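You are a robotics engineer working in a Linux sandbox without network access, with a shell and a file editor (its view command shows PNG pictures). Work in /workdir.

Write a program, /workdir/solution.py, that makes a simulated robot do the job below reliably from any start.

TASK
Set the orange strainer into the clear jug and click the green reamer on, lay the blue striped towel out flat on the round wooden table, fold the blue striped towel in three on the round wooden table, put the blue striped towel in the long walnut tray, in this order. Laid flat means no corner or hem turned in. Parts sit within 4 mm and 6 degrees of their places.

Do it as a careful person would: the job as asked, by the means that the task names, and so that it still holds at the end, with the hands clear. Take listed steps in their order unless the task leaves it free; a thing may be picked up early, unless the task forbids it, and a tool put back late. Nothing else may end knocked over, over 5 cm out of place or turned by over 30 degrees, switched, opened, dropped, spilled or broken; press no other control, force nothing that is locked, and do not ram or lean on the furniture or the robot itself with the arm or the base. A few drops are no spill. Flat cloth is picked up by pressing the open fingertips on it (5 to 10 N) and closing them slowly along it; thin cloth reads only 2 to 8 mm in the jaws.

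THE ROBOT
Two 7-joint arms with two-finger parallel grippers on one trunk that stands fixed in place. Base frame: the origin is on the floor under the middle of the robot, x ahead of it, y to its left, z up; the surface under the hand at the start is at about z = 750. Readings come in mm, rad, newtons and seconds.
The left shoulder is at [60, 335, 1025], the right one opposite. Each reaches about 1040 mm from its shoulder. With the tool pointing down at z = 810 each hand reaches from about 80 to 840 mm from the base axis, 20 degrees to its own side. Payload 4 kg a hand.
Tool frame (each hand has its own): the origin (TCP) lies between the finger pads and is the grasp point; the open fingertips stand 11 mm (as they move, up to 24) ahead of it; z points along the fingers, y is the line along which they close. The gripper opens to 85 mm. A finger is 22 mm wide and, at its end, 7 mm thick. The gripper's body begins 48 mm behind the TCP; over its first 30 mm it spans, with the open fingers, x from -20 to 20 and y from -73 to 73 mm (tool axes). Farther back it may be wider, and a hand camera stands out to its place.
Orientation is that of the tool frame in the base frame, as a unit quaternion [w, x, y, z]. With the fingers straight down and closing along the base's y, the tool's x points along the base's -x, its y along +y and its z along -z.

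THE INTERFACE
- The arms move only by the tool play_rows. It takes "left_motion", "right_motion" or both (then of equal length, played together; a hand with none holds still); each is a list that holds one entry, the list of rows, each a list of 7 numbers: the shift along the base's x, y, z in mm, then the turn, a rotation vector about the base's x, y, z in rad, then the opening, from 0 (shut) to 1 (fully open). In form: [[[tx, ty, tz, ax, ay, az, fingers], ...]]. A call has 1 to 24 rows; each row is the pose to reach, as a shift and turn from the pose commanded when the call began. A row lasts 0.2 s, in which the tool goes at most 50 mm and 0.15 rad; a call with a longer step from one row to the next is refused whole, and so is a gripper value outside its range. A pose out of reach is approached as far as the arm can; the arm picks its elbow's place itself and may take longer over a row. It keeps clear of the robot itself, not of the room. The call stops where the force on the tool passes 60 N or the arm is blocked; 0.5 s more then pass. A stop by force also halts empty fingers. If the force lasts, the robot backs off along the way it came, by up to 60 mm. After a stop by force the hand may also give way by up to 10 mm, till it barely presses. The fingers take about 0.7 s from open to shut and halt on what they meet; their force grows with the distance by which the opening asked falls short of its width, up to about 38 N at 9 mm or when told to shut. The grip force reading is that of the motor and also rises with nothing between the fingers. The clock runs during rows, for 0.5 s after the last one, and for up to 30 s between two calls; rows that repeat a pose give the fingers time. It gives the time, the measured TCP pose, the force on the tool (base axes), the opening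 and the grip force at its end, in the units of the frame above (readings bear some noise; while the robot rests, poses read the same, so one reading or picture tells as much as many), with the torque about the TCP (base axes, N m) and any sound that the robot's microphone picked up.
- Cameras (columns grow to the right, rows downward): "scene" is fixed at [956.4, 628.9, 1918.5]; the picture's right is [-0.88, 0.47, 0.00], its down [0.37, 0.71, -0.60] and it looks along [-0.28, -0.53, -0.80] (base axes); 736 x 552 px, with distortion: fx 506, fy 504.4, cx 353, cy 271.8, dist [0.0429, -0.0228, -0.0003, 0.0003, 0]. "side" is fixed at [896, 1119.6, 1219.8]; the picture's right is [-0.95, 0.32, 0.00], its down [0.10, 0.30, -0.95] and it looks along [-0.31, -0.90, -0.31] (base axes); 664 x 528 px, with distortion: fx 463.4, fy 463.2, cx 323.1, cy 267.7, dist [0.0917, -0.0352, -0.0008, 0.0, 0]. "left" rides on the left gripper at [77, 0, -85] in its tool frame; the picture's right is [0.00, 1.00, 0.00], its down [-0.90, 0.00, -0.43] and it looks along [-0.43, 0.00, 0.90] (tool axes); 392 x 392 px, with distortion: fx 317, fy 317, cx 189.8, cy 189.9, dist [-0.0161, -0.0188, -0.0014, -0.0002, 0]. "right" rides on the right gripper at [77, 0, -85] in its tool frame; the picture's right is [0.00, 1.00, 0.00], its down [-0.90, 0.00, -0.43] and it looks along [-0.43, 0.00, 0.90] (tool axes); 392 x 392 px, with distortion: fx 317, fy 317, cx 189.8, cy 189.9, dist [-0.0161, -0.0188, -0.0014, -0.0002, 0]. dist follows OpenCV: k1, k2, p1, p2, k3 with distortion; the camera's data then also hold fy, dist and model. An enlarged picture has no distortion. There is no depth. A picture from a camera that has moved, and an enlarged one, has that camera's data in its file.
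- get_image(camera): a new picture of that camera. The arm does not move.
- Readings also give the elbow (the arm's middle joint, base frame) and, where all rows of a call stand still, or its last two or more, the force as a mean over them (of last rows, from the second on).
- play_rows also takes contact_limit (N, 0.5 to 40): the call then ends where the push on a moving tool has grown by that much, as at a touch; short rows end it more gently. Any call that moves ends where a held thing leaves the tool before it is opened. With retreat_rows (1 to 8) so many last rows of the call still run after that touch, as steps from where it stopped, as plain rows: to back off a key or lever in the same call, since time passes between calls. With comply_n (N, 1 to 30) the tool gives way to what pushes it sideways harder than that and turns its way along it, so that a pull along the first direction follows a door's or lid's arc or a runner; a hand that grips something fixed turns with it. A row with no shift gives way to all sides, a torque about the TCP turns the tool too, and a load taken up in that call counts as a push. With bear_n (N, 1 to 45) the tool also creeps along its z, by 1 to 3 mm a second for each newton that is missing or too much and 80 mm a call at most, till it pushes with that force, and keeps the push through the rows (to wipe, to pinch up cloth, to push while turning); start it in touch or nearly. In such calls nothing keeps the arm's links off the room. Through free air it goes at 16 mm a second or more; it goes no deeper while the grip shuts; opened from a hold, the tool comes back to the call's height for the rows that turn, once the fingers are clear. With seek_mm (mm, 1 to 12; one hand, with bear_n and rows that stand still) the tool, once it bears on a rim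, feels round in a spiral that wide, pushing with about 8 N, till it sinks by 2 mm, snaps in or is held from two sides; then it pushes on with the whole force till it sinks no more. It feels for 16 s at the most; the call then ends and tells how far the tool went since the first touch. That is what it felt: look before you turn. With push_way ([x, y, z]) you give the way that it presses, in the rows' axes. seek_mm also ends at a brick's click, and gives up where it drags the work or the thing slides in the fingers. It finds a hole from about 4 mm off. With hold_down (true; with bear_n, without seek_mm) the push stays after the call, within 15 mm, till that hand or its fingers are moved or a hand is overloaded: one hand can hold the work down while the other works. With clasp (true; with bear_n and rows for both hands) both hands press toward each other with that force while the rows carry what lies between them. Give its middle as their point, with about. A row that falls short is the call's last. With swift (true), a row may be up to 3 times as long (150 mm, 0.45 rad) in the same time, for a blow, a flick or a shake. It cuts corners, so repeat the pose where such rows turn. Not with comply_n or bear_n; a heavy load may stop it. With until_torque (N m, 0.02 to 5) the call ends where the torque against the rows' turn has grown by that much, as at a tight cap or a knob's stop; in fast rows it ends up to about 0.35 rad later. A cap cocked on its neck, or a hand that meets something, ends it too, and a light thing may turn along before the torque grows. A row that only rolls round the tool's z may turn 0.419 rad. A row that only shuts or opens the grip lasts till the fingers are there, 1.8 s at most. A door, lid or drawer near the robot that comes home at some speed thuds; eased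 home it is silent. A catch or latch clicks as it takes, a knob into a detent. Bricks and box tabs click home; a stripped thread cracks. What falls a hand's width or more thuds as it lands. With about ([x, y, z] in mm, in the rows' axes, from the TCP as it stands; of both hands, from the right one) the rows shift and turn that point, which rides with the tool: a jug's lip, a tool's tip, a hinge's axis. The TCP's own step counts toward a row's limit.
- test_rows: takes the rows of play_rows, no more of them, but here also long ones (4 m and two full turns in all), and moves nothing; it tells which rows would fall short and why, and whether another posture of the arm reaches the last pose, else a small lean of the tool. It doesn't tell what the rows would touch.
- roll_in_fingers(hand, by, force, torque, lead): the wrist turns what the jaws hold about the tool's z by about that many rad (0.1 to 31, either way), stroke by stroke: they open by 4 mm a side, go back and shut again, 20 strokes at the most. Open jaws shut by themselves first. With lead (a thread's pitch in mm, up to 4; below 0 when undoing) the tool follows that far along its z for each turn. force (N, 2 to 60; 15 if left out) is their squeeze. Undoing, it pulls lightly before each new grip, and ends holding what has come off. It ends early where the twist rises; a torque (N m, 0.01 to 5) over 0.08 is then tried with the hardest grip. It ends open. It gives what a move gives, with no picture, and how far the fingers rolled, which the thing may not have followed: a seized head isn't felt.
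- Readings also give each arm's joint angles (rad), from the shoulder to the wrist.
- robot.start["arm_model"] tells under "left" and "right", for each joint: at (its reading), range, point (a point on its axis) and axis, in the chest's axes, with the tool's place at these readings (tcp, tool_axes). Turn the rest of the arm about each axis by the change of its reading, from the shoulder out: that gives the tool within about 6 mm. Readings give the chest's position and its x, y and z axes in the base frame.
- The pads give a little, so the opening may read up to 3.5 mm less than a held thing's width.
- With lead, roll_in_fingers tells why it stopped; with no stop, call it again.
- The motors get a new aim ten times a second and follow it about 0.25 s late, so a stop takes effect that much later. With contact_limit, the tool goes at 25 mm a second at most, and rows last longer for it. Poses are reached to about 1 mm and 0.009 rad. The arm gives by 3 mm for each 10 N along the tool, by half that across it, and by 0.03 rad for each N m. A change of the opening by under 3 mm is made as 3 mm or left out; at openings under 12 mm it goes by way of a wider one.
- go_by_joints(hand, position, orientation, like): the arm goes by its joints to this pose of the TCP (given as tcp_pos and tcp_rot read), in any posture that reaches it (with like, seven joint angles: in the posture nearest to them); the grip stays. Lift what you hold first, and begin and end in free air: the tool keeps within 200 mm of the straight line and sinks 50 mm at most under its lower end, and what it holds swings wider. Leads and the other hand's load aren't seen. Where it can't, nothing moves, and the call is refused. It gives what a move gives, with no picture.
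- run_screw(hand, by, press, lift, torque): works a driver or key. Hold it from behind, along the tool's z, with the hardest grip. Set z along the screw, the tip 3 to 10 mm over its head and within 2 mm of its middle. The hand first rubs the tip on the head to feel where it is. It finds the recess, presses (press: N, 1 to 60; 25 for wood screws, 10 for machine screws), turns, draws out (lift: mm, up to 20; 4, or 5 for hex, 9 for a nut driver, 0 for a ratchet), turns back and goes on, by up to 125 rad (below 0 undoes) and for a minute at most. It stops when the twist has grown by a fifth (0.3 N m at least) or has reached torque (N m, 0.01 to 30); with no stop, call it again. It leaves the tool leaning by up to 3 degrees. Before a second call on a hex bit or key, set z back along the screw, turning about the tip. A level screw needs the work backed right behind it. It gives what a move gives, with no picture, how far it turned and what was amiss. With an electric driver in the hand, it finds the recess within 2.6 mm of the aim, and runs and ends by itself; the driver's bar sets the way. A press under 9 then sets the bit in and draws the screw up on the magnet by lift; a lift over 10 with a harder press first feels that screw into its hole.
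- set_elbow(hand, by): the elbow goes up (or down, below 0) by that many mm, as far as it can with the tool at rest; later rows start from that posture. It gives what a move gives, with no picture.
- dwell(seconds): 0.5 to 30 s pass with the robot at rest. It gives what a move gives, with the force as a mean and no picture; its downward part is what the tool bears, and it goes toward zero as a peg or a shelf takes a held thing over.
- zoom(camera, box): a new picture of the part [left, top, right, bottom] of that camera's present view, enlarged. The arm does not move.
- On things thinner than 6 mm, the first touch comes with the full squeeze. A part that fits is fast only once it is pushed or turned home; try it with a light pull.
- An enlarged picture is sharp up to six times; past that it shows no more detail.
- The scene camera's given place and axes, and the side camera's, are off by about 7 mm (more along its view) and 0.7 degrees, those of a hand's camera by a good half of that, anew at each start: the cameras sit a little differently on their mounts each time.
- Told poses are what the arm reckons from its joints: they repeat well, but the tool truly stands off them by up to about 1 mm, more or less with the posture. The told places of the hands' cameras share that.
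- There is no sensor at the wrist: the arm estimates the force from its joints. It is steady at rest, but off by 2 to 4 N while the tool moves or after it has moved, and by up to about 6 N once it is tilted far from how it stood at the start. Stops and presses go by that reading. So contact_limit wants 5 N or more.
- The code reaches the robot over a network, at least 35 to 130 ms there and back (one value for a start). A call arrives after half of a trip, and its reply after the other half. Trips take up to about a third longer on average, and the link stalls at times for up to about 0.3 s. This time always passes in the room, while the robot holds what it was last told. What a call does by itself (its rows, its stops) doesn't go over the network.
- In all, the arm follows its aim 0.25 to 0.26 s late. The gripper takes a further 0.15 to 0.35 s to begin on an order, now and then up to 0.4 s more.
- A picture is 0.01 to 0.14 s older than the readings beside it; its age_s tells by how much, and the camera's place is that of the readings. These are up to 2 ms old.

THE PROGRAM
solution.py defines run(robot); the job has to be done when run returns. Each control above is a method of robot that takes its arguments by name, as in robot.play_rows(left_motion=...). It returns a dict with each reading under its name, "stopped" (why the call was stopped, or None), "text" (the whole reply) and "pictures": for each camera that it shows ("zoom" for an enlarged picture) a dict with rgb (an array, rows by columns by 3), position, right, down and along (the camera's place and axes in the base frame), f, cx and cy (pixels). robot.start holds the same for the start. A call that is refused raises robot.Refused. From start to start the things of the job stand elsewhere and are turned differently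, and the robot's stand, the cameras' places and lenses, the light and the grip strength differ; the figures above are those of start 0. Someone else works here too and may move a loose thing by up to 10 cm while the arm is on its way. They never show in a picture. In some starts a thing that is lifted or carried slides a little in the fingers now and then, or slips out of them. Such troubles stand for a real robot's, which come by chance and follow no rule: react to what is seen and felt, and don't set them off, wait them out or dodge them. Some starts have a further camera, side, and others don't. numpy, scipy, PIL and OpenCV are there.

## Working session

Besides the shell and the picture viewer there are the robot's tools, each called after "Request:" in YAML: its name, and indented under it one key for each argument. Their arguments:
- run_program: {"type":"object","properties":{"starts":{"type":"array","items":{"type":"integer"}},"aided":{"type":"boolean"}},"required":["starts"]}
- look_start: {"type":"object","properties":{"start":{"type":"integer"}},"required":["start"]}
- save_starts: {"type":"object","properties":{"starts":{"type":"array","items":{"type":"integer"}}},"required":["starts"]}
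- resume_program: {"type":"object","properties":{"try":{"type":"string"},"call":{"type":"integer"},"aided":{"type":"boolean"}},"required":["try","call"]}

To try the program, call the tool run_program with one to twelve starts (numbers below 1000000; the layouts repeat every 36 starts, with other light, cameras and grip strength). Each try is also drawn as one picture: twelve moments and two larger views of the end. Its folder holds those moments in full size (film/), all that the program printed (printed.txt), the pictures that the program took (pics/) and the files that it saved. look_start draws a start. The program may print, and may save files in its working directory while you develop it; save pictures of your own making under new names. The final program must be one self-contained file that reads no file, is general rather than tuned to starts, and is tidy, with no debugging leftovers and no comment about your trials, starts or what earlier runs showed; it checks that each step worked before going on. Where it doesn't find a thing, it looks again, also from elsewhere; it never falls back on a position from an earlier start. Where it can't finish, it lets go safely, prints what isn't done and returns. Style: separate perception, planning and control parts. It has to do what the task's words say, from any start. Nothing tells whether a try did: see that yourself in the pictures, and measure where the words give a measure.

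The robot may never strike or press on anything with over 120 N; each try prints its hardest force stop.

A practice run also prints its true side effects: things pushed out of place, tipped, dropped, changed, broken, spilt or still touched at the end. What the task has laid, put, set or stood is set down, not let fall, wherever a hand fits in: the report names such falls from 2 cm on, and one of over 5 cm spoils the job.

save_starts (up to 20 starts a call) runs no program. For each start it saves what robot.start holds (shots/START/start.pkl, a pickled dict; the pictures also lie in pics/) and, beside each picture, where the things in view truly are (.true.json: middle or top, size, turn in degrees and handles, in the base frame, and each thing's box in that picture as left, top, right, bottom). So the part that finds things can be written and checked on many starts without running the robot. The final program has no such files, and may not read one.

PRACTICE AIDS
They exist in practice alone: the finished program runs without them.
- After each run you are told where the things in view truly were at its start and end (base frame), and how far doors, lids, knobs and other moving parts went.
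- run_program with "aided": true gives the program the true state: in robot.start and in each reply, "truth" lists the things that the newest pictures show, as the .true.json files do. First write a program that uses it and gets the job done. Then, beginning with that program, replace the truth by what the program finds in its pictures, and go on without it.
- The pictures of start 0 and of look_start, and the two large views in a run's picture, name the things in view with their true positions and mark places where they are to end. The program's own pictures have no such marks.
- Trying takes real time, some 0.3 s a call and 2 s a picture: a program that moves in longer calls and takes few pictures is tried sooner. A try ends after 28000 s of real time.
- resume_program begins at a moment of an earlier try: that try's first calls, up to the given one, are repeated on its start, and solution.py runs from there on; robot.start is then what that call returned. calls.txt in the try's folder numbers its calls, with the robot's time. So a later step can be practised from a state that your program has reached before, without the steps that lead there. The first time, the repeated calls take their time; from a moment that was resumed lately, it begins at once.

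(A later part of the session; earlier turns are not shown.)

```bash
cd /workdir && cat src/30_planning.py src/40_control.py
```

```text
# ======================================================================================
# Planning
# ======================================================================================
# A pose is [x, y, z, yaw, lean x, lean y, opening]: the place of the shut fingertips, the heading
# of the camera's side of the upright hand, and the way and angle by which the fingers lean.

PLACE, HEIGHT, YAW, LEAN, OPENING = slice(0, 3), 2, 3, slice(4, 6), 6
UPPER_ARM, FOREARM = 421.0, 314.4
LONGEST_REACH, SHORTEST_REACH, MOST_WRIST_BEND, MOST_WRIST_ROLL = 722.0, 280.0, 108.0, 135.0
OUT_OF_BOUNDS = 1000.0
LEANS = np.array([(x, y) for x in range(-40, 85, 5) for y in range(-80, 85, 5) if np.hypot(x, y) <= 80], float)


def make_pose(place, yaw, lean=(0.0, 0.0), opening=FULL_OPENING):
    return np.array([*place, yaw, *lean, opening], float)


def altered(pose, shift=(0.0, 0.0, 0.0), **fields):
    """A copy of a pose, shifted and with the named fields (place, height, yaw, opening) set."""
    pose = pose.copy()
    for name, value in fields.items():
        pose[dict(place=PLACE, height=HEIGHT, yaw=YAW, opening=OPENING)[name]] = value
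    pose[:len(shift)] += shift
    return pose


def tool_axes(poses):
    """Rotation matrices of poses; their columns are the tool's x, y and z."""
    yaw, zero = poses[..., YAW], np.zeros(poses.shape[:-1])
    lean = Rotation.from_rotvec(np.radians(np.stack([poses[..., 5], -poses[..., 4], zero], axis=-1)))
    turn = Rotation.from_rotvec(np.radians(np.stack([zero, zero, yaw], axis=-1)))
    return (lean * turn).as_matrix() * vec(1, -1, -1)


def tool_centre(poses):
    return poses[..., PLACE] - FINGERTIP * tool_axes(poses)[..., 2]


def pose_from_reading(position, quaternion, opening, near_yaw):
    axes = Rotation.from_quat(np.roll(quaternion, -1)).as_matrix()
    lean = unit(axes[:2, 2]) * np.degrees(np.arccos(np.clip(-axes[2, 2], -1, 1)))
    pose = make_pose(position + FINGERTIP * axes[:, 2], 0.0, lean, opening)
    side = tool_axes(pose).T @ axes[:, 0]
    return altered(pose, yaw=near_yaw + wrap(-angle_of(side) - near_yaw))


def lowest_fingertip(pose):
    """Height of the lowest point of the fingertips."""
    x, y, z = tool_axes(pose)[2]
    opening = pose[OPENING]
    return pose[HEIGHT] + (fingertip_reach(opening) - FINGERTIP) * z - 11 * abs(x) - (opening / 2 + 5) * abs(y)


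def fingertips_at(pose, z):
    """The pose raised or lowered so that its lowest fingertip is at a height."""
    return altered(pose, (0, 0, z - lowest_fingertip(pose)))


def hand_spheres(opening):
    """Spheres (x, y, z, radius, in the tool frame) that fill the hand and wrist, fingertips first."""
    half, tip = opening / 2, fingertip_reach(opening)
    fingers = [(x, side * (half + y), z, radius)
               for y, z, width, radius in ((4, tip - 6, 6, 6), (5, tip - 19, 5, 7), (7, tip - 34, 4, 10),
                                           (15, tip - 50, 5, 14))
               for x in (-width, width) for side in (-1, 1)]
    palm = [(0, y * (36 + 0.2 * opening), z, 21) for y in (-1, -0.5, 0, 0.5, 1) for z in (-58, -80)]
    wrist = [(0, 0, -115, 41)] + [(0, 0, z, 47) for z in range(-150, -320, -32)]
    camera = [(80, y, -95, 24) for y in (-12, 12)] + [(50, 0, -115, 22)]
    return np.array(fingers + palm + wrist + camera, float)


def arm_joints(shoulder, poses):
    """Places of the raised elbow and of the wrist for poses."""
    wrist = poses[:, PLACE] - (FINGERTIP + WRIST) * tool_axes(poses)[..., 2] - shoulder
    span = norm(wrist)[:, None]
    outward = wrist / span
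    upward = UP - outward * outward[:, 2:]
    upward /= np.maximum(norm(upward), 1e-6)[:, None]
    run = (span ** 2 + UPPER_ARM ** 2 - FOREARM ** 2) / (2 * span)
    return shoulder + outward * run + upward * np.sqrt(np.maximum(UPPER_ARM ** 2 - run ** 2, 0)), shoulder + wrist


def penalty(margin, wanted):
    return (np.maximum(wanted - margin, 0) / wanted) ** 2 * 4 + OUT_OF_BOUNDS * (margin < 0)


class Planner:
    """Chooses hand poses and paths that the arms can reach and that keep clear of the things."""

    def __init__(self, shoulders):
        self.shoulders = shoulders
        self.obstacles = {}

    def surface(self, place):
        """Height of the table, or of the tray's floor, at a place."""
        return TABLE_Z + sum(block.wall for block in self.obstacles.values() if block.gap_in_plan(place) < 0)

    def bearing(self, hand, place):
        return float(angle_of(place[:2] - self.shoulders[hand][:2]))

    def reach_margin(self, hand, poses):
        elbow, wrist = arm_joints(self.shoulders[hand], poses)
        forearm, arm = (wrist - elbow) / FOREARM, wrist - self.shoulders[hand]
        bend = np.degrees(np.arccos(np.clip(np.sum(forearm * tool_axes(poses)[..., 2], axis=1), -1, 1)))
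        roll = np.abs(poses[:, YAW] - angle_of(arm))
        return np.min([LONGEST_REACH - norm(arm), norm(arm) - SHORTEST_REACH, 4 * (MOST_WRIST_BEND - bend),
                       4 * (MOST_WRIST_ROLL - roll), arm[:, 0] - 60, norm(arm[:, :2]) - 120], axis=0)

    def wrist_drop(self, hand, poses):
        """How far the hand is bent the way that the elbow bends; if it were straight, the wrist might flip over."""
        elbow, wrist = arm_joints(self.shoulders[hand], poses)
        hinge = np.cross(elbow - self.shoulders[hand], wrist - elbow)
        inward = np.cross(hinge, wrist - elbow)
        sine = np.sum(inward * tool_axes(poses)[..., 2], axis=1) / np.maximum(norm(inward), 1e-6)
        return np.degrees(np.arcsin(np.clip(sine, -1, 1)))

    def reaches(self, hand, place):
        poses, _ = self.leaning(make_pose(place, self.bearing(hand, place), opening=0), 0.0)
        return self.reach_margin(hand, poses).max() > 15

    def clearances(self, poses):
        """For the table and for each thing, the gaps between it and the hand in poses of one opening."""
        spheres = hand_spheres(poses[0, OPENING])
        centres = tool_centre(poses)[:, None] + np.einsum("nij,mj->nmi", tool_axes(poses), spheres[:, :3])
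        gaps = [centres[:, 12:, 2] - TABLE_Z - spheres[12:, 3]]
        gaps += [block.gap(centres) - spheres[:, 3] for block in self.obstacles.values()]
        return np.array([gap.min(axis=1) for gap in gaps])

    def arm_spheres(self, hand, poses):
        """Centres, for each pose, and radii of spheres that roughly fill a whole arm."""
        elbow, wrist = arm_joints(self.shoulders[hand], poses)
        hand_parts = np.array([(0, 0, 0, 30), (0, -35, -65, 38), (0, 35, -65, 38), (75, 0, -95, 32), (0, 0, -130, 46),
                               (0, 0, -190, 48), (0, 0, -250, 48)], float)
        centres = [tool_centre(poses)[:, None] + np.einsum("nij,mj->nmi", tool_axes(poses), hand_parts[:, :3])]
        for start, end in ((wrist, elbow), (elbow, self.shoulders[hand])):
            centres.append(start[:, None] + np.linspace(0, 0.8, 5)[:, None] * (end - start)[:, None])
        return np.concatenate(centres, axis=1), np.concatenate([hand_parts[:, 3], np.full(10, 55.0)])

    def arm_gap(self, hand, poses, other_pose):
        centres, radii = self.arm_spheres(hand, poses)
        others = self.arm_spheres(OTHER[hand], other_pose[None])[0][0]
        apart = cdist(centres.reshape(-1, 3), others).reshape(len(poses), len(radii), len(radii))
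        return (apart - radii - radii[:, None]).min(axis=(1, 2))

    def costs(self, hand, poses, other_pose=None):
        """Cost of poses of one opening: small if they are upright, well in reach and well clear."""
        costs = ((norm(poses[:, LEAN]) / 45) ** 2 + penalty(self.reach_margin(hand, poses), 15)
                 + penalty(self.clearances(poses), 20).sum(axis=0)
                 + (np.maximum(20 - self.wrist_drop(hand, poses), 0) / 8) ** 2)
        return costs if other_pose is None else costs + penalty(self.arm_gap(hand, poses, other_pose) - 10, 50)

    def best(self, hand, choices, other_pose=None):
        """The cheapest of the choices (poses and their own costs), and its cost."""
        poses, own_costs = choices
        costs = self.costs(hand, poses, other_pose) + own_costs
        if costs.min() >= OUT_OF_BOUNDS:
            raise NoWay(f"the {hand} hand finds no way to {np.round(poses[0, PLACE])}")
        return poses[np.argmin(costs)], costs.min()

    def best_pair(self, choices):
        """Poses for both hands that keep clear of each other."""
        pairs = []
        for first in HANDS:
            pose, cost = self.best(first, choices[first])
            with suppress(StepFailed):
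                second, more = self.best(OTHER[first], choices[OTHER[first]], pose)
                pairs.append((cost + more, {first: pose, OTHER[first]: second}))
        if not pairs:
            raise NoWay("the arms would be in each other's way")
        return min(pairs, key=lambda pair: pair[0])[1]

    def level_poses(self, hand, place, opening, most_tilt):
        """Poses at a place with both fingertips at one height: every heading, tilted forward or back."""
        bearing = self.bearing(hand, place)
        return np.array([make_pose(place, yaw, direction(yaw) * tilt, opening)
                         for yaw in bearing + np.arange(-130, 131, 5)
                         for tilt in np.arange(-30, most_tilt + 1, 2)])

    def presses(self, hand, place, opening, heading_cost=np.zeros_like):
        """Choices of pose with the open fingertips on the table at a place, and with no rim between them."""
        poses = self.level_poses(hand, at_height(place, self.surface(place) + CLOTH_THICKNESS), opening, 58)
        closing = sum(penalty(self.clearances(poses * vec(1, 1, 1, 1, 1, 1, share))[1:].min(axis=0) - 3, 5)
                      for share in (0.0, 0.33, 0.67))
        poses[:, PLACE] += (FINGERTIP - fingertip_reach(opening)) * tool_axes(poses)[..., 2]
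        poses[:, HEIGHT] += 11 * np.sin(np.radians(norm(poses[:, LEAN])))
        return poses, closing + heading_cost(poses[:, YAW]) + ((poses[:, YAW] - self.bearing(hand, place)) / 200) ** 2

    def leaning(self, pose, lean):
        """Choices of lean for a pose, best near the given one."""
        poses = np.tile(pose, (len(LEANS), 1))
        poses[:, LEAN] = LEANS
        return poses, (norm(LEANS - lean) / 10) ** 2

    def looks(self, target, distance, heading, slant, opening):
        """Choices of pose whose camera looks at a target, best with that heading and slant from the vertical.

        A hand that is not open may hold something, and looks past it with the upper half of its picture.
        """
        camera_tilt = np.degrees(np.arcsin(-CAMERA_AXIS[0])) - 14 * (opening < FULL_OPENING)
        sight = vec(-np.sin(np.radians(camera_tilt)), 0, np.cos(np.radians(camera_tilt)))
        turns, slants = (grid.ravel() for grid in np.meshgrid(np.arange(-60, 61, 10), np.arange(-20, 46, 2)))
        poses = np.array([make_pose(target, heading + turn, direction(heading + turn) * (camera_tilt + tilt), opening)
                          for turn, tilt in zip(turns, slants)])
        poses[:, PLACE] -= tool_axes(poses) @ (distance * sight + CAMERA_PLACE - FINGERTIP * UP)
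        return poses, (turns / 12) ** 2 + ((slants - slant) / 4) ** 2

    def lean_along(self, hand, path, keep_end, other_path):
        """The path with its leans chosen anew; the first pose keeps its own, and so may the last."""
        change = np.sum((LEANS[:, None] - LEANS[None]) ** 2, axis=-1) / 60
        total, origins = np.sum((LEANS - path[0, LEAN]) ** 2, axis=-1) * 10, []
        for pose, other_pose in zip(path[1:], other_path[1:]):
            poses, _ = self.leaning(pose, 0.0)
            ways = total[None] + change
            origins.append(ways.argmin(axis=1))
            total = ways.min(axis=1) + self.costs(hand, poses, other_pose)
        if keep_end:
            total = total + np.sum((LEANS - path[-1, LEAN]) ** 2, axis=-1) * 10
        chosen = [int(total.argmin())]
        for origin in origins[::-1]:
            chosen.append(origin[chosen[-1]])
        leaned = path.copy()
        leaned[1:, LEAN] = gaussian_filter1d(LEANS[chosen[::-1]], 0.7, axis=0, mode="nearest")[1:]
        if keep_end:
            leaned[-1] = path[-1]
        return leaned

    def paths(self, starts, waypoints, step, keep_end):
        """Paths of equal length for the hands, straight from waypoint to waypoint."""
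        straight = subdivide({hand: np.array([starts[hand], *way]) for hand, way in waypoints.items()}, step, 6.0)
        paths = {}
        for hand in sorted(straight):
            other = OTHER[hand]
            other_path = paths.get(other, [None if other in straight else starts[other]] * len(straight[hand]))
            paths[hand] = self.lean_along(hand, straight[hand], keep_end, other_path)
        return paths


def subdivide(paths, step, turn):
    """Paths of equal length, with poses put between so that no step is over `step` mm and `turn` degrees."""
    counts = 1
    for path in paths.values():
        change = np.diff(path, axis=0)
        angle = np.hypot(np.abs(change[:, YAW]) + 0.3 * norm(change[:, LEAN]), norm(change[:, LEAN]))
        counts = np.maximum(counts, np.ceil(np.maximum(norm(change[:, PLACE]) / step, angle / turn) - 1e-6))
    marks = np.concatenate([[0], np.cumsum(counts)])
    return {hand: np.stack([np.interp(np.arange(marks[-1] + 1), marks, column) for column in path.T], axis=-1)
            for hand, path in paths.items()}


def near_axis(angle, tolerance):
    """Cost of headings by how far they are from an axis, either way along it."""
    def cost(yaw):
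        miss = np.abs(wrap(yaw - angle, 180))
        return (miss / tolerance) ** 2 + OUT_OF_BOUNDS * (miss > 40)

    return cost


@dataclass
class Lane:
    """The free strip of table for the flat towel, from the middle of its near hem outward."""
    origin: np.ndarray
    angle: float

    @property
    def axis(self):
        return direction(self.angle)

    def at(self, along, left=0.0, height=0.0):
        return at_height(self.origin + along * self.axis + left * left_of(self.axis), TABLE_Z + height)

    def local(self, place):
        return vec(self.axis, left_of(self.axis)) @ (place[:2] - self.origin)


def choose_lane(table_centre, obstacles):
    """The lane that is nearest to the robot and clear of the table's edge and of all things."""
    along, left = np.meshgrid(np.linspace(0, TOWEL_LENGTH, 16), np.linspace(-0.5, 0.5, 11) * TOWEL_WIDTH)
    best, best_cost = None, np.inf
    for angle in np.arange(-20, 21, 2):
        axis = direction(angle)
        towel = along.reshape(-1, 1) * axis + left.reshape(-1, 1) * left_of(axis)
        origins = table_centre + np.mgrid[-470:-330:5, -200:201:5].reshape(2, -1).T
        places = origins[:, None] + towel
        edge = TABLE_RADIUS - norm(places - table_centre).max(axis=1)
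        cost = origins[:, 0] / 20 + (angle / 8) ** 2 + penalty(edge - 25, 20)
        for block in obstacles:
            cost += penalty(block.gap_in_plan(places).min(axis=1), 40)
        if cost.min() < best_cost:
            best, best_cost = Lane(origins[cost.argmin()], float(angle)), cost.min()
    return best


# ======================================================================================
# Control
# ======================================================================================

FAST, CARRY, SLOW = 45.0, 32.0, 12.0  # mm in a row
ROW_TURN, ROWS_IN_CALL = 8.0, 24
GIVE = 0.7  # mm by which the commanded pose must pass a surface for each newton
CLOTH_READING = 0.5
USUAL_POSTURE = [0.0, 0.5, 0.0, 1.6, 0.0, 1.0, 0.0]


class Arms:
    """Moves the hands, keeps their commanded poses and reads their senses."""

    def __init__(self, robot):
        self.robot, self.reading = robot, robot.start
        self.mount_error = {hand: np.zeros(6) for hand in HANDS}
        self.heard_click = False
        self.shoulders, self.pose = {}, {}
        chest, chest_axes = np.array(robot.start["chest position"]), np.array(robot.start["chest axes"])
        for hand in HANDS:
            model = robot.start["arm_model"][hand]
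            self.shoulders[hand] = chest + np.array(model["point"][1]) @ chest_axes
            bearing = angle_of(np.array(self.reading[hand + "_tcp_pos"]) - self.shoulders[hand])
            roll = np.degrees(self.reading[hand + "_joint angles"][6]) * np.sign(model["axis"][6][2])
            self.pose[hand] = self.measured(hand, min(self.width(hand), FULL_OPENING), bearing + roll)

    def measured(self, hand, opening, near_yaw):
        return pose_from_reading(np.array(self.reading[hand + "_tcp_pos"]), self.reading[hand + "_tcp_rot"],
                                 opening, near_yaw)

    def width(self, hand):
        return self.reading[hand + "_gripper_width"]

    def force(self, hand):
        return np.array(self.reading[hand + "_contact_force"])

    def _ask(self, control, **arguments):
        try:
            return getattr(self.robot, control)(**arguments)
        except self.robot.Refused as refusal:
            raise StepFailed(f"{control} was refused: {refusal}") from refusal

    def view(self, hand):
        picture = self._ask("get_image", camera=hand)["pictures"][hand]
        return View.from_picture(picture, self.width(hand)).remounted(self.mount_error[hand])

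    def _rows(self, hand, poses):
        start = self.pose[hand]
        turns = Rotation.from_matrix(tool_axes(poses) @ tool_axes(start).T).as_rotvec()
        fingers = np.clip(poses[:, OPENING:] / FULL_OPENING, 0, 1)
        return [np.hstack([tool_centre(poses) - tool_centre(start), turns, fingers]).tolist()]

    def _play(self, paths, options):
        motions = {hand + "_motion": self._rows(hand, poses) for hand, poses in paths.items()}
        self.reading = self._ask("play_rows", **motions, **options)
        for sound in re.findall(r"\b(snap|pop)\b", self.reading["text"].partition("heard")[2]):
            self.heard_click = sound == "snap"
        return self.reading["stopped"] or ""

    def _call(self, paths, options):
        """Plays up to one call's rows; tells whether they ended at a touch."""
        stopped = self._play(paths, options)
        fell_short, miss = "out of reach" in self.reading["text"], 0.0
        for hand, poses in paths.items():
            goal = poses[-1]
            actual = self.measured(hand, goal[OPENING], goal[YAW])
            miss = max(miss, norm(actual[:OPENING] - goal[:OPENING]))
            self.pose[hand] = actual if stopped or fell_short else goal.copy()
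        if "left the tool" in stopped:
            raise Slipped("what was held has slipped")
        if stopped and "contact_limit" in options:
            return True
        if stopped or miss > (6 if fell_short else 20):
            raise StepFailed(stopped or "an arm fell short of its path")
        return False

    def follow(self, paths, step=FAST, rest=0, **options):
        """Follows paths that begin at the present poses; tells whether a touch ended them."""
        paths = {hand: np.vstack([path[1:]] + [path[-1:]] * rest)
                 for hand, path in subdivide(paths, step, ROW_TURN).items()}
        count = len(next(iter(paths.values())))
        for rows in np.array_split(np.arange(count), -(-count // ROWS_IN_CALL)):
            if self._call({hand: path[rows] for hand, path in paths.items()}, options):
                return True
        return False

    def move(self, goals, step=FAST, **options):
        """Goes straight to a pose, or through a list of poses, with each of the given hands."""
        return self.follow({hand: np.vstack([self.pose[hand], goal]) for hand, goal in goals.items()},
                           step, **options)

    def shift(self, hands, shift, step=FAST, **options):
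        return self.move({hand: altered(self.pose[hand], shift) for hand in hands}, step, **options)

    def set_opening(self, hands, opening):
        self.move({hand: altered(self.pose[hand], opening=opening) for hand in hands})

    def adopt_reading(self, hand):
        """Takes the measured pose of a hand in free air for its commanded one."""
        self.pose[hand] = self.measured(hand, self.pose[hand][OPENING], self.pose[hand][YAW])

    def press_down(self, goals, newtons):
        """Lowers the hands to goals on a surface and trims their heights till each presses that hard."""
        free = {hand: self.force(hand)[2] for hand in goals}
        self.move({hand: altered(goal, (0, 0, -GIVE * newtons)) for hand, goal in goals.items()},
                  step=4, contact_limit=newtons + 4)
        for _ in range(3):
            missing = {hand: newtons - (self.force(hand)[2] - free[hand]) for hand in goals}
            trims = {hand: altered(self.pose[hand], (0, 0, -0.8 * GIVE * lack))
                     for hand, lack in missing.items() if not -5 < lack < 2.5}
            if not trims:
                return
            self.move(trims)

    def lower_to_touch(self, hand, goal, newtons):
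        """Lowers a hand toward a goal till it sinks no more; returns the height that it got to."""
        height = np.inf
        while self.move({hand: goal}, step=2, contact_limit=newtons) and self.pose[hand][HEIGHT] < height - 1:
            height = self.pose[hand][HEIGHT]
        return self.measured(hand, 0, 0)[HEIGHT]

    def bear(self, hand, newtons, **seeking):
        """Pushes straight down that hard and eases off again; returns the height that the hand got to."""
        stopped = self._play({hand: np.tile(self.pose[hand], (12, 1))},
                             dict(bear_n=newtons, push_way=[0, 0, -1], **seeking))
        self.adopt_reading(hand)
        if "left the tool" in stopped:
            raise Slipped("what was held has slipped")
        reached = self.pose[hand]
        if not stopped:
            self.pose[hand] = altered(reached, (0, 0, -GIVE * self.force(hand)[2]))
            self.move({hand: reached}, SLOW)
        return reached[HEIGHT]

    def raise_elbow(self, hand):
        """Brings an elbow that has drifted aside back over its arm, where the planner counts on it."""
        sag = arm_joints(self.shoulders[hand], self.pose[hand][None])[0][0, 2] - self.reading[hand + "_elbow"][2]
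        if sag > 30:
            self.reading = self._ask("set_elbow", hand=hand, by=float(sag))

    def has_flipped(self, hand):
        return abs(self.reading[hand + "_joint angles"][4]) > np.pi / 2

    def go_in_usual_posture(self, hand, pose):
        turn = np.roll(Rotation.from_matrix(tool_axes(pose)).as_quat(), 1)
        self.reading = self._ask("go_by_joints", hand=hand, position=tool_centre(pose).tolist(),
                                 orientation=turn.tolist(), like=USUAL_POSTURE)
        self.pose[hand] = self.measured(hand, self.pose[hand][OPENING], pose[YAW])

    def holds(self, hand):
        return self.pose[hand][OPENING] == 0 and self.width(hand) > CLOTH_READING
```

```bash
cd /workdir && cat dev/hooks.py dev/t1.py dev/full.py dev/claim.py; cat tools/res.py tools/pinches.py tools/mont.py; ls runs/051_start0 runs/051_start1
```

```text
# ---------------- dev hooks
import traceback,time as _time,builtins,json as _json
np.set_printoptions(precision=1,suppress=True,linewidth=220)
_log=open('log.txt','w')
def log(*a):
    _log.write(' '.join(map(str,a))+'\n'); _log.flush()
_st=dict(n=0,truth={},clock=0,pics=0,shape=0,depth=0)
class Spy:
    def __init__(s,robot):
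        s._r=robot; s.start=robot.start; s.start.setdefault('arm_model',{'left': {'point': [[60.0, 330.0, -128.4], [60.1, 335.4, 0.0], [117.9, 340.2, 202.4], [172.1, 333.2, 405.6], [342.5, 217.8, 371.9], [430.7, 161.8, 354.3], [430.6, 161.7, 186.8]], 'axis': [[0.0, 0.0, -1.0], [0.0273, 0.9996, 0.0], [0.2735, -0.0075, 0.9619], [0.51, 0.849, -0.1384], [0.8332, -0.5275, -0.166], [0.535, 0.8449, 0.0002], [-0.0002, 0.0004, -1.0]]}, 'right': {'point': [[60.0, -330.0, -128.4], [59.5, -335.4, 0.0], [124.8, -347.9, 199.7], [187.0, -349.1, 400.8], [349.1, -218.5, 387.8], [433.3, -154.6, 380.5], [432.9, -154.4, 213.0]], 'axis': [[0.0, 0.0, 1.0], [0.0936, 0.9956, 0.0], [-0.3133, 0.0295, -0.9492], [-0.5777, 0.7874, 0.2151], [-0.7953, -0.6023, 0.0688], [-0.6037, 0.7972, 0.0008], [0.0014, 0.0, 1.0]]}}); s.Refused=robot.Refused; s._t(robot.start)
    def _t(s,r):
        for t in r.get('truth',[]): _st['truth'][t['name']]=t
        _st['clock']=r.get('clock',_st['clock'])
    def __getattr__(s,name):
        f=getattr(s._r,name)
        def g(**kw):
            r=f(**kw); _st['n']+=1; s._t(r)
            if name=='play_rows':
                hs=[h for h in HANDS if h+'_motion' in kw]
                extra=[l for l in r['text'].split('\n') if l and not l.startswith(('clock','left_','right_','chest','left joints','right joints'))]
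                log('    %3d %6.1f n%d'%(_st['n'],r['clock'],len(kw[hs[0]+'_motion'][0])),*['| %s %s F%s w%.1f g%.0f s%.0f'%(h[0],np.array(r[h+'_tcp_pos']),np.array(r[h+'_contact_force']),r[h+'_gripper_width'],r[h+'_gripper_force'],swivel(r,h)) for h in hs],*[(e.split(';')[0] if 'as was asked' in e else e).replace('the force on the tool changed by as much as was asked','CONTACT')[:260] for e in extra])
                if extra and 'CONTACT' not in str(extra) and 'as was asked' not in str(extra): log('      J',*[np.degrees(r[h+'_joint angles']).round() for h in HANDS],*[np.array(r[h+'_elbow']) for h in HANDS])
            elif name=='set_elbow': log('    %3d %6.1f elbow %s %.0f -> s%.0f'%(_st['n'],r['clock'],kw['hand'],kw['by'],swivel(r,kw['hand'])),r['stopped'] or '')
            return r
        return g
def swivel(r,h):
    S=vec(60,335*SIDE[h],1025); z=Rotation.from_quat(np.roll(r[h+'_tcp_rot'],-1)).as_matrix()[:,2]
    u=unit(np.array(r[h+'_tcp_pos'])-WRIST*z-S); up=unit(UP-u*u[2]); e=np.array(r[h+'_elbow'])-S
    return np.degrees(np.arctan2(e@np.cross(up,u),e@up))
def towel_truth():
    t=_st['truth'].get('blue striped towel')
    return 'T%s top%d open%.2f'%(np.array(t['own_corners']).astype(int).tolist(),t['top_z'],t['lies_open']) if t else ''
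def trace(cls,*names):
    for name in names:
        def mk(f,name):
            def g(self,*a,**k):
                log('>> %s call %d t%.0f'%(name,_st['n'],_st['clock']))
                try: r=f(self,*a,**k)
                except Exception as e:
                    log('!! %s: %r'%(name,e)); raise
                if isinstance(r,(bool,np.bool_)): log('== %s -> %s'%(name,r))
                return r
            return g
        if hasattr(cls,name): setattr(cls,name,mk(getattr(cls,name),name))
_init=TowelShape.__init__
def _shape_init(S,views,*a):
    _init(S,views,*a); _st['shape']+=1
    im,seen=S.grid.draw(views[0]); im2,seen2=S.grid.draw(views[-1]); im[~seen]=im2[~seen]; seen=seen|seen2
    im=(np.clip(im,0,255)*(0.5+0.5*seen[...,None])).astype(np.uint8)
    px=lambda p:tuple(int(round(v)) for v in np.clip(S.grid.index(p),0,900)[::-1])
    for p,c in zip(S.outline,S.cut): cv2.circle(im,px(p),1,(255,0,255) if c else (255,255,0),-1)
    for c in S.corners: cv2.circle(im,px(c.place),8,(0,255,0) if c.hemmed else (255,0,0),2)
    for h in S.hems(): cv2.line(im,px(h.left),px(h.right),(0,255,255),2)
    for p in (_st['truth'].get('blue striped towel') or {}).get('own_corners',[]): cv2.circle(im,px(np.array(p)),4,(255,0,255),-1)
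    r=S.rectangle(); im=np.ascontiguousarray(im[110:-110,170:-170][::-1,::-1])
    q,g=four_sides(S); txt='A%.3f %.0fx%.0f q%.0fx%.0f/%.0f h%s'%(S.area/135000,*r.size,min(q[:2]),min(q[2:]),g,[int(h.length) for h in S.hems()])
    cv2.putText(im,'#%d '%(_st['shape'])+txt.split(' h')[0],(5,55),0,0.85,(255,255,0),2)
    cv2.imwrite('shape%02d.jpg'%_st['shape'],im[...,::-1])
    log('## shape',_st['shape'],txt,'cut',int(S.cut.sum()),[(c.place.astype(int).tolist(),c.hem_side,int(c.hemmed)) for c in S.corners][:6],towel_truth())
TowelShape.__init__=_shape_init
trace(TowelWork,'loosen','draw_out','find_other_end','lay_doubled','lay_outward','lay_inward','spread','pull_straight','put_down_what_is_held','pinch','fold','stow','let_go')
def truth_place(robot,cal=True):
    T=_st['truth']; w=Workplace(robot); C=np.array(T['round wooden table']['top'])[:2]; w.table_centre=C
    w.planner.obstacles={'walnut tray':Block(C+[-112,-275],(370.,220.),0,775,wall=5),'press tray':Block(C+[-177,280],(180.,180.),0,762,wall=4),
        'jug':Block.cylinder(C+[-217,240],32,830),'reamer':Block.cylinder(C+[-217,240],15,860)}
    if robot.start['clock']<1 and cal:
        keep=dict(w.planner.obstacles); PressWork(w).calibrate(); w.planner.obstacles=keep
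    return w
trace(PressWork,'calibrate','take','set_on_base','press_reamer_down','put_back','release','locate','right_up')
_np=PressWork.note_parts
def _note_parts(self,view,*a):
    seen=_np(self,view,*a); T=_st['truth']; N={JUG:'press jug',STRAINER:'press strainer',REAMER:'reamer'}
    log('   parts',*['%s %s%s'%(p.name[0],self.feet[p],(' e%s'%(self.feet[p]+UP*p.height/2-T[N[p]]['centre']) if N[p] in T else '')) for p in seen],'|',_st.pop('scores',''))
    return seen
PressWork.note_parts=_note_parts
_pf=Part.find
def _find(self,*a):
    r=_pf(self,*a); _st['scores']=_st.get('scores','')+' %s%.2f'%(self.name[0],r[1]); return r
Part.find=_find
_fm=fit_mount
def fit_mount(v,s):
    r=_fm(v,s); log('   mount',r[0],'%.2f'%r[1],[len(x) for x in s],_st.pop('scores','')); return r
def report(f): log('FAILED',f); print('Trying anew:',f)
def run(robot):
    robot=Spy(robot); w=truth_place(robot)
    tw=TowelWork(w); log('lane',tw.lane.origin-w.table_centre,tw.lane.angle)
    def step():
        if _st['clock']>400: tw.observe(); log('TIMEOUT'); return True
        return tw.next_step()
    repeat_till_done(step,tw.put_down_what_is_held,12); log('DONE',tw.done)
_run=run
def run(robot):
    _run(Spy(robot)); log('END',_st['clock'])
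import os
def claim():
    base='/workdir/dev/claims'
    os.makedirs(base,exist_ok=True)
    for i in range(100):
        try: os.mkdir(base+'/%d'%i); log('claimed',i); return i
        except FileExistsError: pass
# compact view of a batch: printed + key log lines
import sys,glob,re
for d in sorted(glob.glob('/workdir/runs/%s_*'%sys.argv[1]),key=lambda d:int(d.split('start')[1])):
    L=open(d+'/log.txt').read().split('\n')
    ev=[]
    for l in L:
        if l.startswith('>> '):
            n=l.split()[1]
            if n not in ('locate','release','pinch','let_go','calibrate','spread','take_trailing_corner'): ev.append(n+'@'+l.split()[3])
        elif l.startswith('FAILED'): ev.append('<'+l[7:70]+'>')
        elif 'first touch' in l: ev.append('bear'+re.search(r'touch: (\[.*?\])',l).group(1))
        elif l.startswith('## shape'): ev.append('#'+' '.join(l.split()[2:6 if float(l.split()[3][1:])>0.8 else 5])+(' '+l.split()[-2][3:]+'/'+l.split()[-1][4:] if 'open' in l else ''))
        elif l and l[0].isupper(): ev.append(l[:100])
        if 'heard' in l: ev.append('*'+l.split('heard:')[1][:14].strip())
    print(d.split('/')[-1],' '.join(ev))
import sys,glob,re
for d in sorted(glob.glob('/workdir/runs/%s_*'%sys.argv[1])):
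    L=open(d+'/log.txt').read().split('\n'); out=[]
    for i,l in enumerate(L):
        if l.startswith('>> pinch'):
            j=i+1
            while j<len(L) and L[j].startswith('   '): j+=1
            rows=[x for x in L[i+1:j] if ' n' in x[:18] and 'F[' in x]
            f=lambda x:'+'.join('%s%s/%s'%m for m in re.findall(r'\| ([lr]) \[.*?\] w([\d.]+) g(\d+)',x))
            if len(rows)>2: out.append('[%s>%s]'%(f(rows[-2]),f(rows[-1])))
        elif l.startswith('## shape') and float(l.split()[3][1:])>.8: out.append('#%s:%s'%(l.split()[2],l.split()[5]))
    print(d[14:],' '.join(out))
import sys,cv2,numpy as np,os
# mont.py out cols size files...
out,cols,size=sys.argv[1],int(sys.argv[2]),int(sys.argv[3]); fs=sys.argv[4:]
ims=[]
for f in fs:
    im=cv2.imread(f); h,w=im.shape[:2]; s=size/max(h,w)
    im=cv2.resize(im,(int(w*s),int(h*s)),interpolation=cv2.INTER_CUBIC if s>1 else cv2.INTER_AREA)
    cv2.putText(im,os.path.basename(f)[:-4] if len(set(map(os.path.dirname,fs)))==1 else f.split('/')[1]+' '+os.path.basename(f)[:-4],(3,14),0,0.45,(0,255,255),1)
    ims.append(im)
H=max(i.shape[0] for i in ims); W=max(i.shape[1] for i in ims)
ims=[np.pad(i,((0,H-i.shape[0]),(0,W-i.shape[1]),(0,0))) for i in ims]
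while len(ims)%cols: ims.append(np.zeros_like(ims[0]))
cv2.imwrite(out,np.vstack([np.hstack(ims[i:i+cols]) for i in range(0,len(ims),cols)]))
runs/051_start0:
calls.txt
film
film.png
log.txt
pics
printed.txt
shape01.jpg
shape02.jpg
shape03.jpg
solution.py

runs/051_start1:
calls.txt
film
film.png
log.txt
pics
printed.txt
shape01.jpg
shape02.jpg
shape03.jpg
shape04.jpg
shape05.jpg
solution.py
```

```bash
cd /workdir && python3 tools/res.py 051 | sed 's/ #/\n   #/g'; python3 tools/pinches.py 051; python3 tools/mont.py view/m.png 4 480 runs/051_start{0,1,12,24,3,4,29,7}/shape02.jpg; grep -h "## shape 2" runs/051_*/log.txt
```

```text
051_start0 Variant (530, -40, 60)
   #1 A0.231 243x195 817/0.24 loosen@5
   #2 A0.515 459x213 802/0.53 draw_out@27
   #3 A0.237 261x169 788/0.47
051_start1 Variant (530, -40, 60)
   #1 A0.228 236x195 817/0.24 loosen@7
   #2 A0.498 448x210 804/0.52 draw_out@28
   #3 A0.220 233x173 794/0.44 draw_out@38
   #4 A0.226 195x206 795/0.44 draw_out@48
   #5 A0.193 223x155 794/0.40
051_start3 Variant (530, 20, 60)
   #1 A0.224 234x196 817/0.24 loosen@6
   #2 A0.508 429x201 805/0.53 draw_out@27
   #3 A0.180 274x129 789/0.38 draw_out@37
   #4 A0.200 284x140 785/0.35 draw_out@47
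   #5 A0.186 274x135 798/0.34
051_start4 Variant (540, 50, 130)
   #1 A0.230 236x196 817/0.24 loosen@5
   #2 A0.453 450x153 787/0.45 draw_out@26
   #3 A0.244 235x233 792/0.56 draw_out@36
   #4 A0.180 229x201 792/0.48 draw_out@46
   #5 A0.197 234x200 793/0.51
051_start7 Variant (540, -20, 130)
   #1 A0.210 237x195 817/0.24 loosen@6
   #2 A0.438 456x169 790/0.44 draw_out@27
   #3 A0.125 196x130 795/0.34 draw_out@37
   #4 A0.113 184x132 792/0.34 draw_out@47
   #5 A0.115 184x133 792/0.34
051_start12 Variant (540, -20, 130)
   #1 A0.225 235x196 817/0.24 loosen@7
   #2 A0.438 453x165 792/0.44 draw_out@28
   #3 A0.225 204x219 790/0.47
051_start24 Variant (540, 50, 130)
   #1 A0.227 237x193 817/0.24 loosen@5
   #2 A0.392 441x163 802/0.41 draw_out@26
   #3 A0.158 180x191 802/0.45 draw_out@36
   #4 A0.151 167x183 794/0.45
051_start29 Variant (530, 20, 60)
   #1 A0.222 232x192 817/0.24 loosen@5
   #2 A0.507 435x202 790/0.54 draw_out@26
   #3 A0.180 150x212 800/0.39
051_start0 [r2.4/38>r2.4/38] [r3.5/6>r2.4/38]
051_start1 [r2.9/5>r2.9/4] [r2.3/38>r2.3/38]
051_start12 [r2.8/7>r2.8/7] [r2.8/6>r2.8/6]
051_start24 [r2.4/6>r2.4/6] [r2.8/6>r2.8/7]
051_start29 [r2.4/27>r2.4/27] [r11.6/25>r11.2/24]
051_start3 [r2.8/2>r2.8/3] [r2.8/5>r2.8/5]
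051_start4 [r2.3/42>r2.3/41] [r3.2/6>r2.9/5]
051_start7 [r2.7/8>r2.7/8] [r2.7/13>r2.7/12]
## shape 2 A0.515 459x213 q381x173/79 h[175, 175] cut 0 [([485, -347], 1, 1), ([806, -443], -1, 0), ([902, -303], 1, 0), ([463, -176], -1, 1)] T[[468, -178, 751], [487, -347, 753], [805, -445, 751], [830, -342, 751]] top802 open0.53
## shape 2 A0.498 448x210 q409x196/61 h[182, 166] cut 0 [([414, -229], 1, 1), ([505, -227], -1, 0), ([766, -343], -1, 0), ([852, -201], 1, 0), ([424, -67], -1, 1)] T[[424, -74, 751], [416, -232, 751], [763, -345, 751], [775, -239, 751]] top804 open0.52
## shape 2 A0.438 453x165 q418x162/41 h[144] cut 0 [([507, -413], 1, 1), ([938, -446], -1, 0), ([974, -382], -1, 0), ([923, -323], 1, 0), ([541, -273], -1, 1)] T[[534, -271, 751], [501, -408, 755], [929, -444, 751], [898, -337, 751]] top792 open0.44
## shape 2 A0.392 441x163 q356x169/62 h[150] cut 0 [([578, -231], 1, 1), ([673, -245], 1, 0), ([1016, -110], 1, 0), ([964, -81], 1, 0), ([737, -97], -1, 0), ([685, -100], 1, 0)] T[[576, -82, 751], [573, -225, 752], [986, -146, 751], [912, -83, 753]] top802 open0.41
## shape 2 A0.507 435x202 q409x140/52 h[171] cut 0 [([413, -251], 1, 1), ([797, -361], -1, 1), ([846, -198], 1, 0), ([417, -109], -1, 0), ([416, -149], 1, 0), ([412, -164], -1, 1)] T[[423, -113, 751], [416, -255, 755], [802, -367, 751], [786, -245, 753]] top790 open0.54
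## shape 2 A0.508 429x201 q408x190/65 h[171] cut 0 [([516, -327], 1, 0), ([523, -380], 1, 0), ([617, -381], 1, 0), ([914, -446], -1, 1), ([949, -279], 1, 0), ([536, -217], -1, 1)] T[[533, -220, 751], [518, -380, 752], [909, -446, 751], [886, -327, 751]] top805 open0.53
## shape 2 A0.453 450x153 q415x128/32 h[142] cut 0 [([554, -256], 1, 1), ([979, -297], -1, 1), ([1011, -146], 1, 1), ([575, -116], -1, 1)] T[[581, -121, 751], [561, -256, 755], [981, -298, 751], [1001, -210, 753]] top787 open0.45
## shape 2 A0.438 456x169 q374x155/61 h[] cut 0 [([883, -278], -1, 0), ([923, -244], -1, 0), ([880, -176], 1, 0), ([491, -110], -1, 1), ([475, -175], 1, 0), ([455, -256], 1, 1)] T[[486, -113, 751], [449, -254, 755], [875, -276, 751], [856, -188, 751]] top790 open0.44
```

View /workdir/view/m.png

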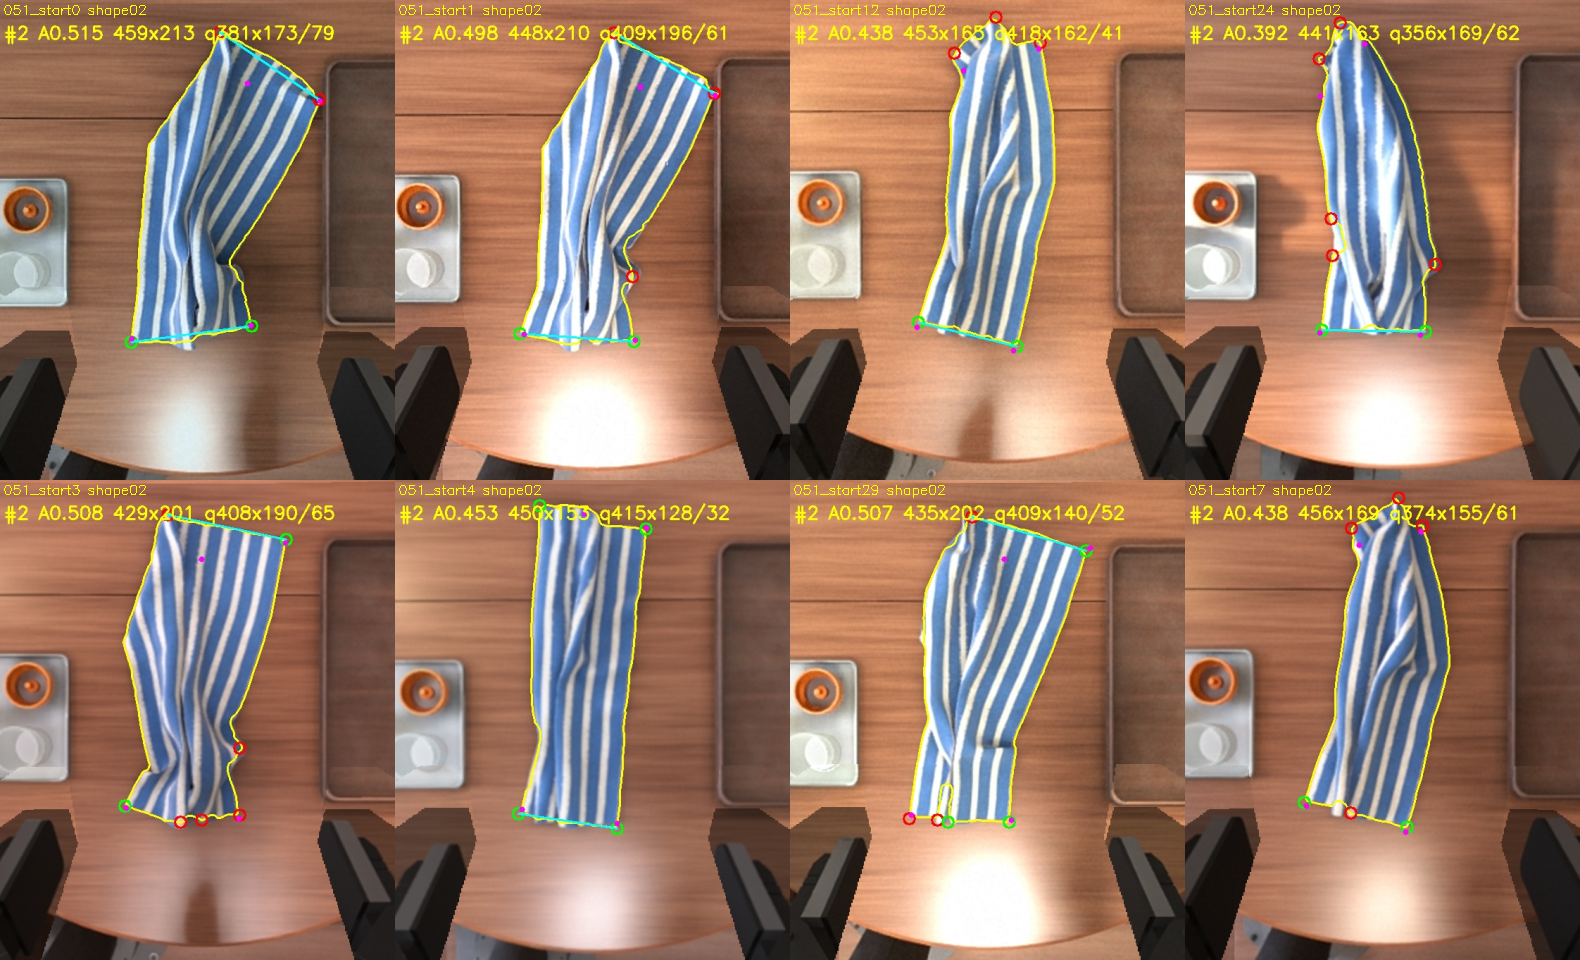

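```bash
cd /workdir && ls tools dev; cat src/20_camera.py; ls runs/051_start29/pics; sed -n 1,60p runs/051_start29/log.txt | cut -c1-220
```

```text
dev:
claim.py
claims
e1.py
e2.py
e3.py
e4.py
e5.py
e6.py
e7.py
e8.py
full.py
hooks.py
lib0.py
p1.py
p2.py
r1.py
r2.py
r3.py
r4.py
r5.py
r6.py
r7.py
t1.py
t2.py
t3.py

tools:
brief.sh
build.sh
dbg.py
fake.py
last.sh
mont.py
pinches.py
res.py
summ.py
t1.py
# ======================================================================================
# Perception
# ======================================================================================

@dataclass
class View:
    """A picture of a hand camera with that camera's place and lens."""
    rgb: np.ndarray
    position: np.ndarray
    axes: np.ndarray
    focal: np.ndarray
    middle: np.ndarray
    distortion: np.ndarray
    opening: float

    @staticmethod
    def from_picture(picture, opening):
        axes = np.array([picture["right"], picture["down"], picture["along"]], float)
        return View(np.asarray(picture["rgb"]), np.array(picture["position"], float), axes,
                    vec(picture["f"], picture.get("fy", picture["f"])), vec(picture["cx"], picture["cy"]),
                    np.array(picture.get("dist", np.zeros(5)), float), opening)

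    def remounted(self, error):
        """The same view with the camera shifted (mm) and turned (degrees) in its own axes."""
        turn = Rotation.from_rotvec(np.radians(error[3:])).as_matrix()
        return replace(self, position=self.position + error[:3] @ self.axes, axes=turn.T @ self.axes)

    def to_pixels(self, local):
        depth = np.maximum(local[..., 2], 1.0)
        x, y = np.clip(local[..., 0] / depth, -1.2, 1.2), np.clip(local[..., 1] / depth, -1.2, 1.2)
        k1, k2, p1, p2, k3 = self.distortion
        r2 = x * x + y * y
        gain = 1 + r2 * (k1 + r2 * (k2 + r2 * k3))
        bent = np.stack([x * gain + 2 * p1 * x * y + p2 * (r2 + 2 * x * x),
                         y * gain + p1 * (r2 + 2 * y * y) + 2 * p2 * x * y], axis=-1)
        return bent * self.focal + self.middle

    def project(self, points):
        return self.to_pixels((points - self.position) @ self.axes.T)

    def shows(self, points):
        columns, rows = self.project(points).T
        return map_coordinates(self.free_pixels(), [rows, columns], order=0).all()

    def free_pixels(self):
        """Mask of the pixels that the hand's own fingers leave free."""
        free = np.full(self.rgb.shape[:2], 255, np.uint8)
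        right = vec(0, 1, 0)
        axes = np.array([right, np.cross(CAMERA_AXIS, right), CAMERA_AXIS])
        half, tip = self.opening / 2, fingertip_reach(self.opening)
        sections = ((tip + 3, 14, -3, 10), (tip - 38, 14, -3, 16), (-48, 22, -3, 34))
        for side in (-1, 1):
            points = np.array([(x, side * (half + y), z) for z, width, inner, outer in sections
                               for x in (-width, width) for y in (inner, outer)])
            pixels = self.to_pixels((points - CAMERA_PLACE) @ axes.T)
            cv2.fillConvexPoly(free, cv2.convexHull(pixels.astype(np.int32)), 0)
        return free


def fingertip_reach(opening):
    """How far the fingertips stand ahead of the TCP at an opening."""
    return np.interp(opening, [0, 20, 40, 60, 75, 85], [24.3, 23.8, 22.0, 18.6, 14.7, 11.0])


@dataclass
class Grid:
    """A square raster on a level plane; its rows run along x and its columns along y."""
    centre: np.ndarray
    half: float
    cell: float
    z: float

    def place(self, index):
        return np.asarray(index, float) * self.cell + self.centre[:2] - self.half

    def index(self, place):
        return (np.asarray(place)[..., :2] - self.centre[:2] + self.half) / self.cell

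    def places(self):
        count = int(2 * self.half / self.cell) + 1
        return self.place(np.moveaxis(np.indices((count, count)), 0, -1))

    def sample(self, raster, places):
        return map_coordinates(raster, np.moveaxis(self.index(places), -1, 0), order=1, mode="nearest")

    def draw(self, view):
        """The view as seen from straight above, and the mask of the cells that it shows."""
        places = self.places()
        pixels = view.project(np.dstack([places, np.full(places.shape[:2], self.z)])).astype(np.float32)
        image = cv2.remap(view.rgb, pixels, None, cv2.INTER_CUBIC, borderMode=cv2.BORDER_REPLICATE)
        shown = cv2.remap(view.free_pixels(), pixels, None, cv2.INTER_LINEAR) == 255
        return image.astype(np.float32), shown


def blur(raster, sigma):
    return cv2.GaussianBlur(raster.astype(np.float32), (0, 0), sigma)


def distance_to(mask):
    return cv2.distanceTransform((~mask).astype(np.uint8), cv2.DIST_L2, 5)


def largest_patch(mask):
    count, labels, stats, _ = cv2.connectedComponentsWithStats(mask.astype(np.uint8))
    return labels == 1 + np.argmax(stats[1:, cv2.CC_STAT_AREA]) if count > 1 else mask


def gradient(channel):
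    """Complex gradient of a raster: the real part along x, the imaginary part along y."""
    along_x, along_y = np.gradient(channel, axis=(0, 1))
    return along_x + 1j * along_y


000_left.json
000_left.png
000_right.json
000_right.png
000_scene.json
000_scene.png
000_side.json
000_side.png
004_right.json
004_right.png
007_right.json
007_right.png
023_right.json
023_right.png
025_right.json
025_right.png
045_left.json
045_left.png
048_left.json
048_left.png
claimed 5
Variant (530, 20, 60)
      1    9.9 n23 | l [ 397.9  305.1 1074.2] F[-0.4 -1.4 -0.7] w85.2 g0 s1 | r [ 496.8 -190.6 1092.7] F[-0.5 -1.8  0.5] w85.2 g0 s-11
      2   14.9 n22 | l [ 390.1  424.9 1028.3] F[1.7 0.6 0.1] w85.2 g0 s-1 | r [ 464.8 -221.2 1200.3] F[ 0.7 -3.1  1.6] w85.2 g0 s1
      4   16.8 n5 | r [ 327.1 -221.2 1187.6] F[-0.1 -3.9  2.9] w85.2 g0 s26
## shape 1 A0.222 232x192 q206x141/50 h[134] cut 0 [([382, -277], 1, 0), ([497, -309], -1, 0), ([604, -252], -1, 0), ([583, -121], 1, 1), ([413, -165], 1, 0), ([386, -169], -1, 0)] T[[376, -175, 756], [385, -283, 753], [
>> loosen call 5 t17
>> pinch call 5 t17
      6   21.2 n13 | r [ 580.  -188.5  802.6] F[-0.2 -1.1  1.9] w36.9 g0 s-7
      7   23.6 n9 | r [ 580.3 -188.6  774.4] F[-1.4 -1.6  7.3] w36.9 g1 s-6
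      8   25.4 n1 | r [ 581.9 -188.   775.7] F[-0.5 -2.7  9.6] w12.4 g1 s-7
      9   26.2 n1 | r [ 581.  -188.3  775.7] F[ 0.2 -1.6  4.1] w12.0 g0 s-7
     10   27.8 n1 | r [ 581.2 -189.7  775.7] F[ 0.5 -3.6  3.6] w2.4 g27 s-6
     11   29.2 n3 | r [ 580.6 -188.9  798.8] F[-0.8 -1.7  0.8] w2.4 g27 s-7
     12   33.2 n15 | r [ 821.8 -201.3  798.1] F[-0.6 -2.2  1.8] w2.4 g27 s-6
>> let_go call 12 t33
     13   34.2 n2 | r [ 822.4 -201.4  783. ] F[-0.6 -2.1  1.2] w2.4 g26 s-7
     14   36.8 n5 | r [ 822.  -201.1  782.5] F[-0.4 -2.8  1.4] w62.4 g0 s-7
     15   38.0 n3 | r [ 812.6 -200.7  841.5] F[ 1.3 -1.5  2.1] w62.4 g0 s-6
     16   42.2 n13 | r [ 526.1 -221.4 1199.3] F[ 0.1 -3.1  1.8] w83.2 g0 s-2
     18   44.5 n6 | r [ 342.3 -221.1 1173.3] F[-0.3 -3.5  2.2] w83.2 g0 s28
## shape 2 A0.507 435x202 q409x140/52 h[171] cut 0 [([413, -251], 1, 1), ([797, -361], -1, 1), ([846, -198], 1, 0), ([417, -109], -1, 0), ([416, -149], 1, 0), ([412, -164], -1, 1)] T[[423, -113, 751], [416, -255, 755], [
>> pinch call 19 t44
     20   50.8 n15 | r [ 389.1 -206.1 1080.9] F[ 0.9 -2.   1.8] w68.0 g0 s-2
     21   54.5 n15 | r [ 432.1 -185.6  801.7] F[ 0.5 -0.3  0.9] w46.0 g0 s-3
     22   56.9 n9 | r [ 435.2 -185.5  772.8] F[ 1.5 -1.4  8.7] w47.2 g2 s-2
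     23   58.3 n1 | r [ 437.9 -184.4  776.2] F[ 4.6 -1.1 14.7] w14.8 g4 s-2
     24   59.1 n1 | r [ 434.5 -184.8  776.6] F[ 2.3 -1.   5.2] w14.4 g3 s-3
     25   60.8 n1 | r [ 434.1 -184.7  776.7] F[ 1.7 -0.9  7.4] w11.6 g25 s-3
     26   62.0 n3 | r [ 432.6 -185.4  799.2] F[ 0.1 -1.2  0.4] w11.2 g24 s-3
>> draw_out call 26 t62
     27   67.7 n21 | r [ 370.8 -113.8 1171.1] F[-0.2 -1.4 -0.5] w11.6 g25 s-5
     28   72.5 n20 | r [ 336.9  -86.3 1338.7] F[-1.1 -2.2  0.3] w11.2 g25 s-1
     29   76.1 n12 | r [ 336.9  -87.7 1338.3] F[-0.6 -1.7  2.3] w11.2 g24 s-0
     30   79.9 n13 | r [ 591.4 -219.7 1063. ] F[ 0.8 -1.7  1.4] w11.2 g24 s-10
     31   83.0 n12 | r [ 827.1 -348.6  793. ] F[ 0.7 -2.9  0.5] w11.2 g24 s-16
     32   87.4 n17 | l [ 428.9 -122.   942.5] F[ 0.3 -0.2 -1.2] w85.2 g0 s11
     34   89.5 n6 | l [400.4 -86.  934.4] F[-0.1 -1.8 -1.4] w85.2 g0 s5
## shape 3 A0.180 150x212 q151x142/33 h[234] cut 138 [([424, -244], 1, 1), ([588, -102], -1, 0)] T[[734, -253, 751], [863, -295, 775], [574, -109, 772], [438, -219, 755]] top800 open0.39
```

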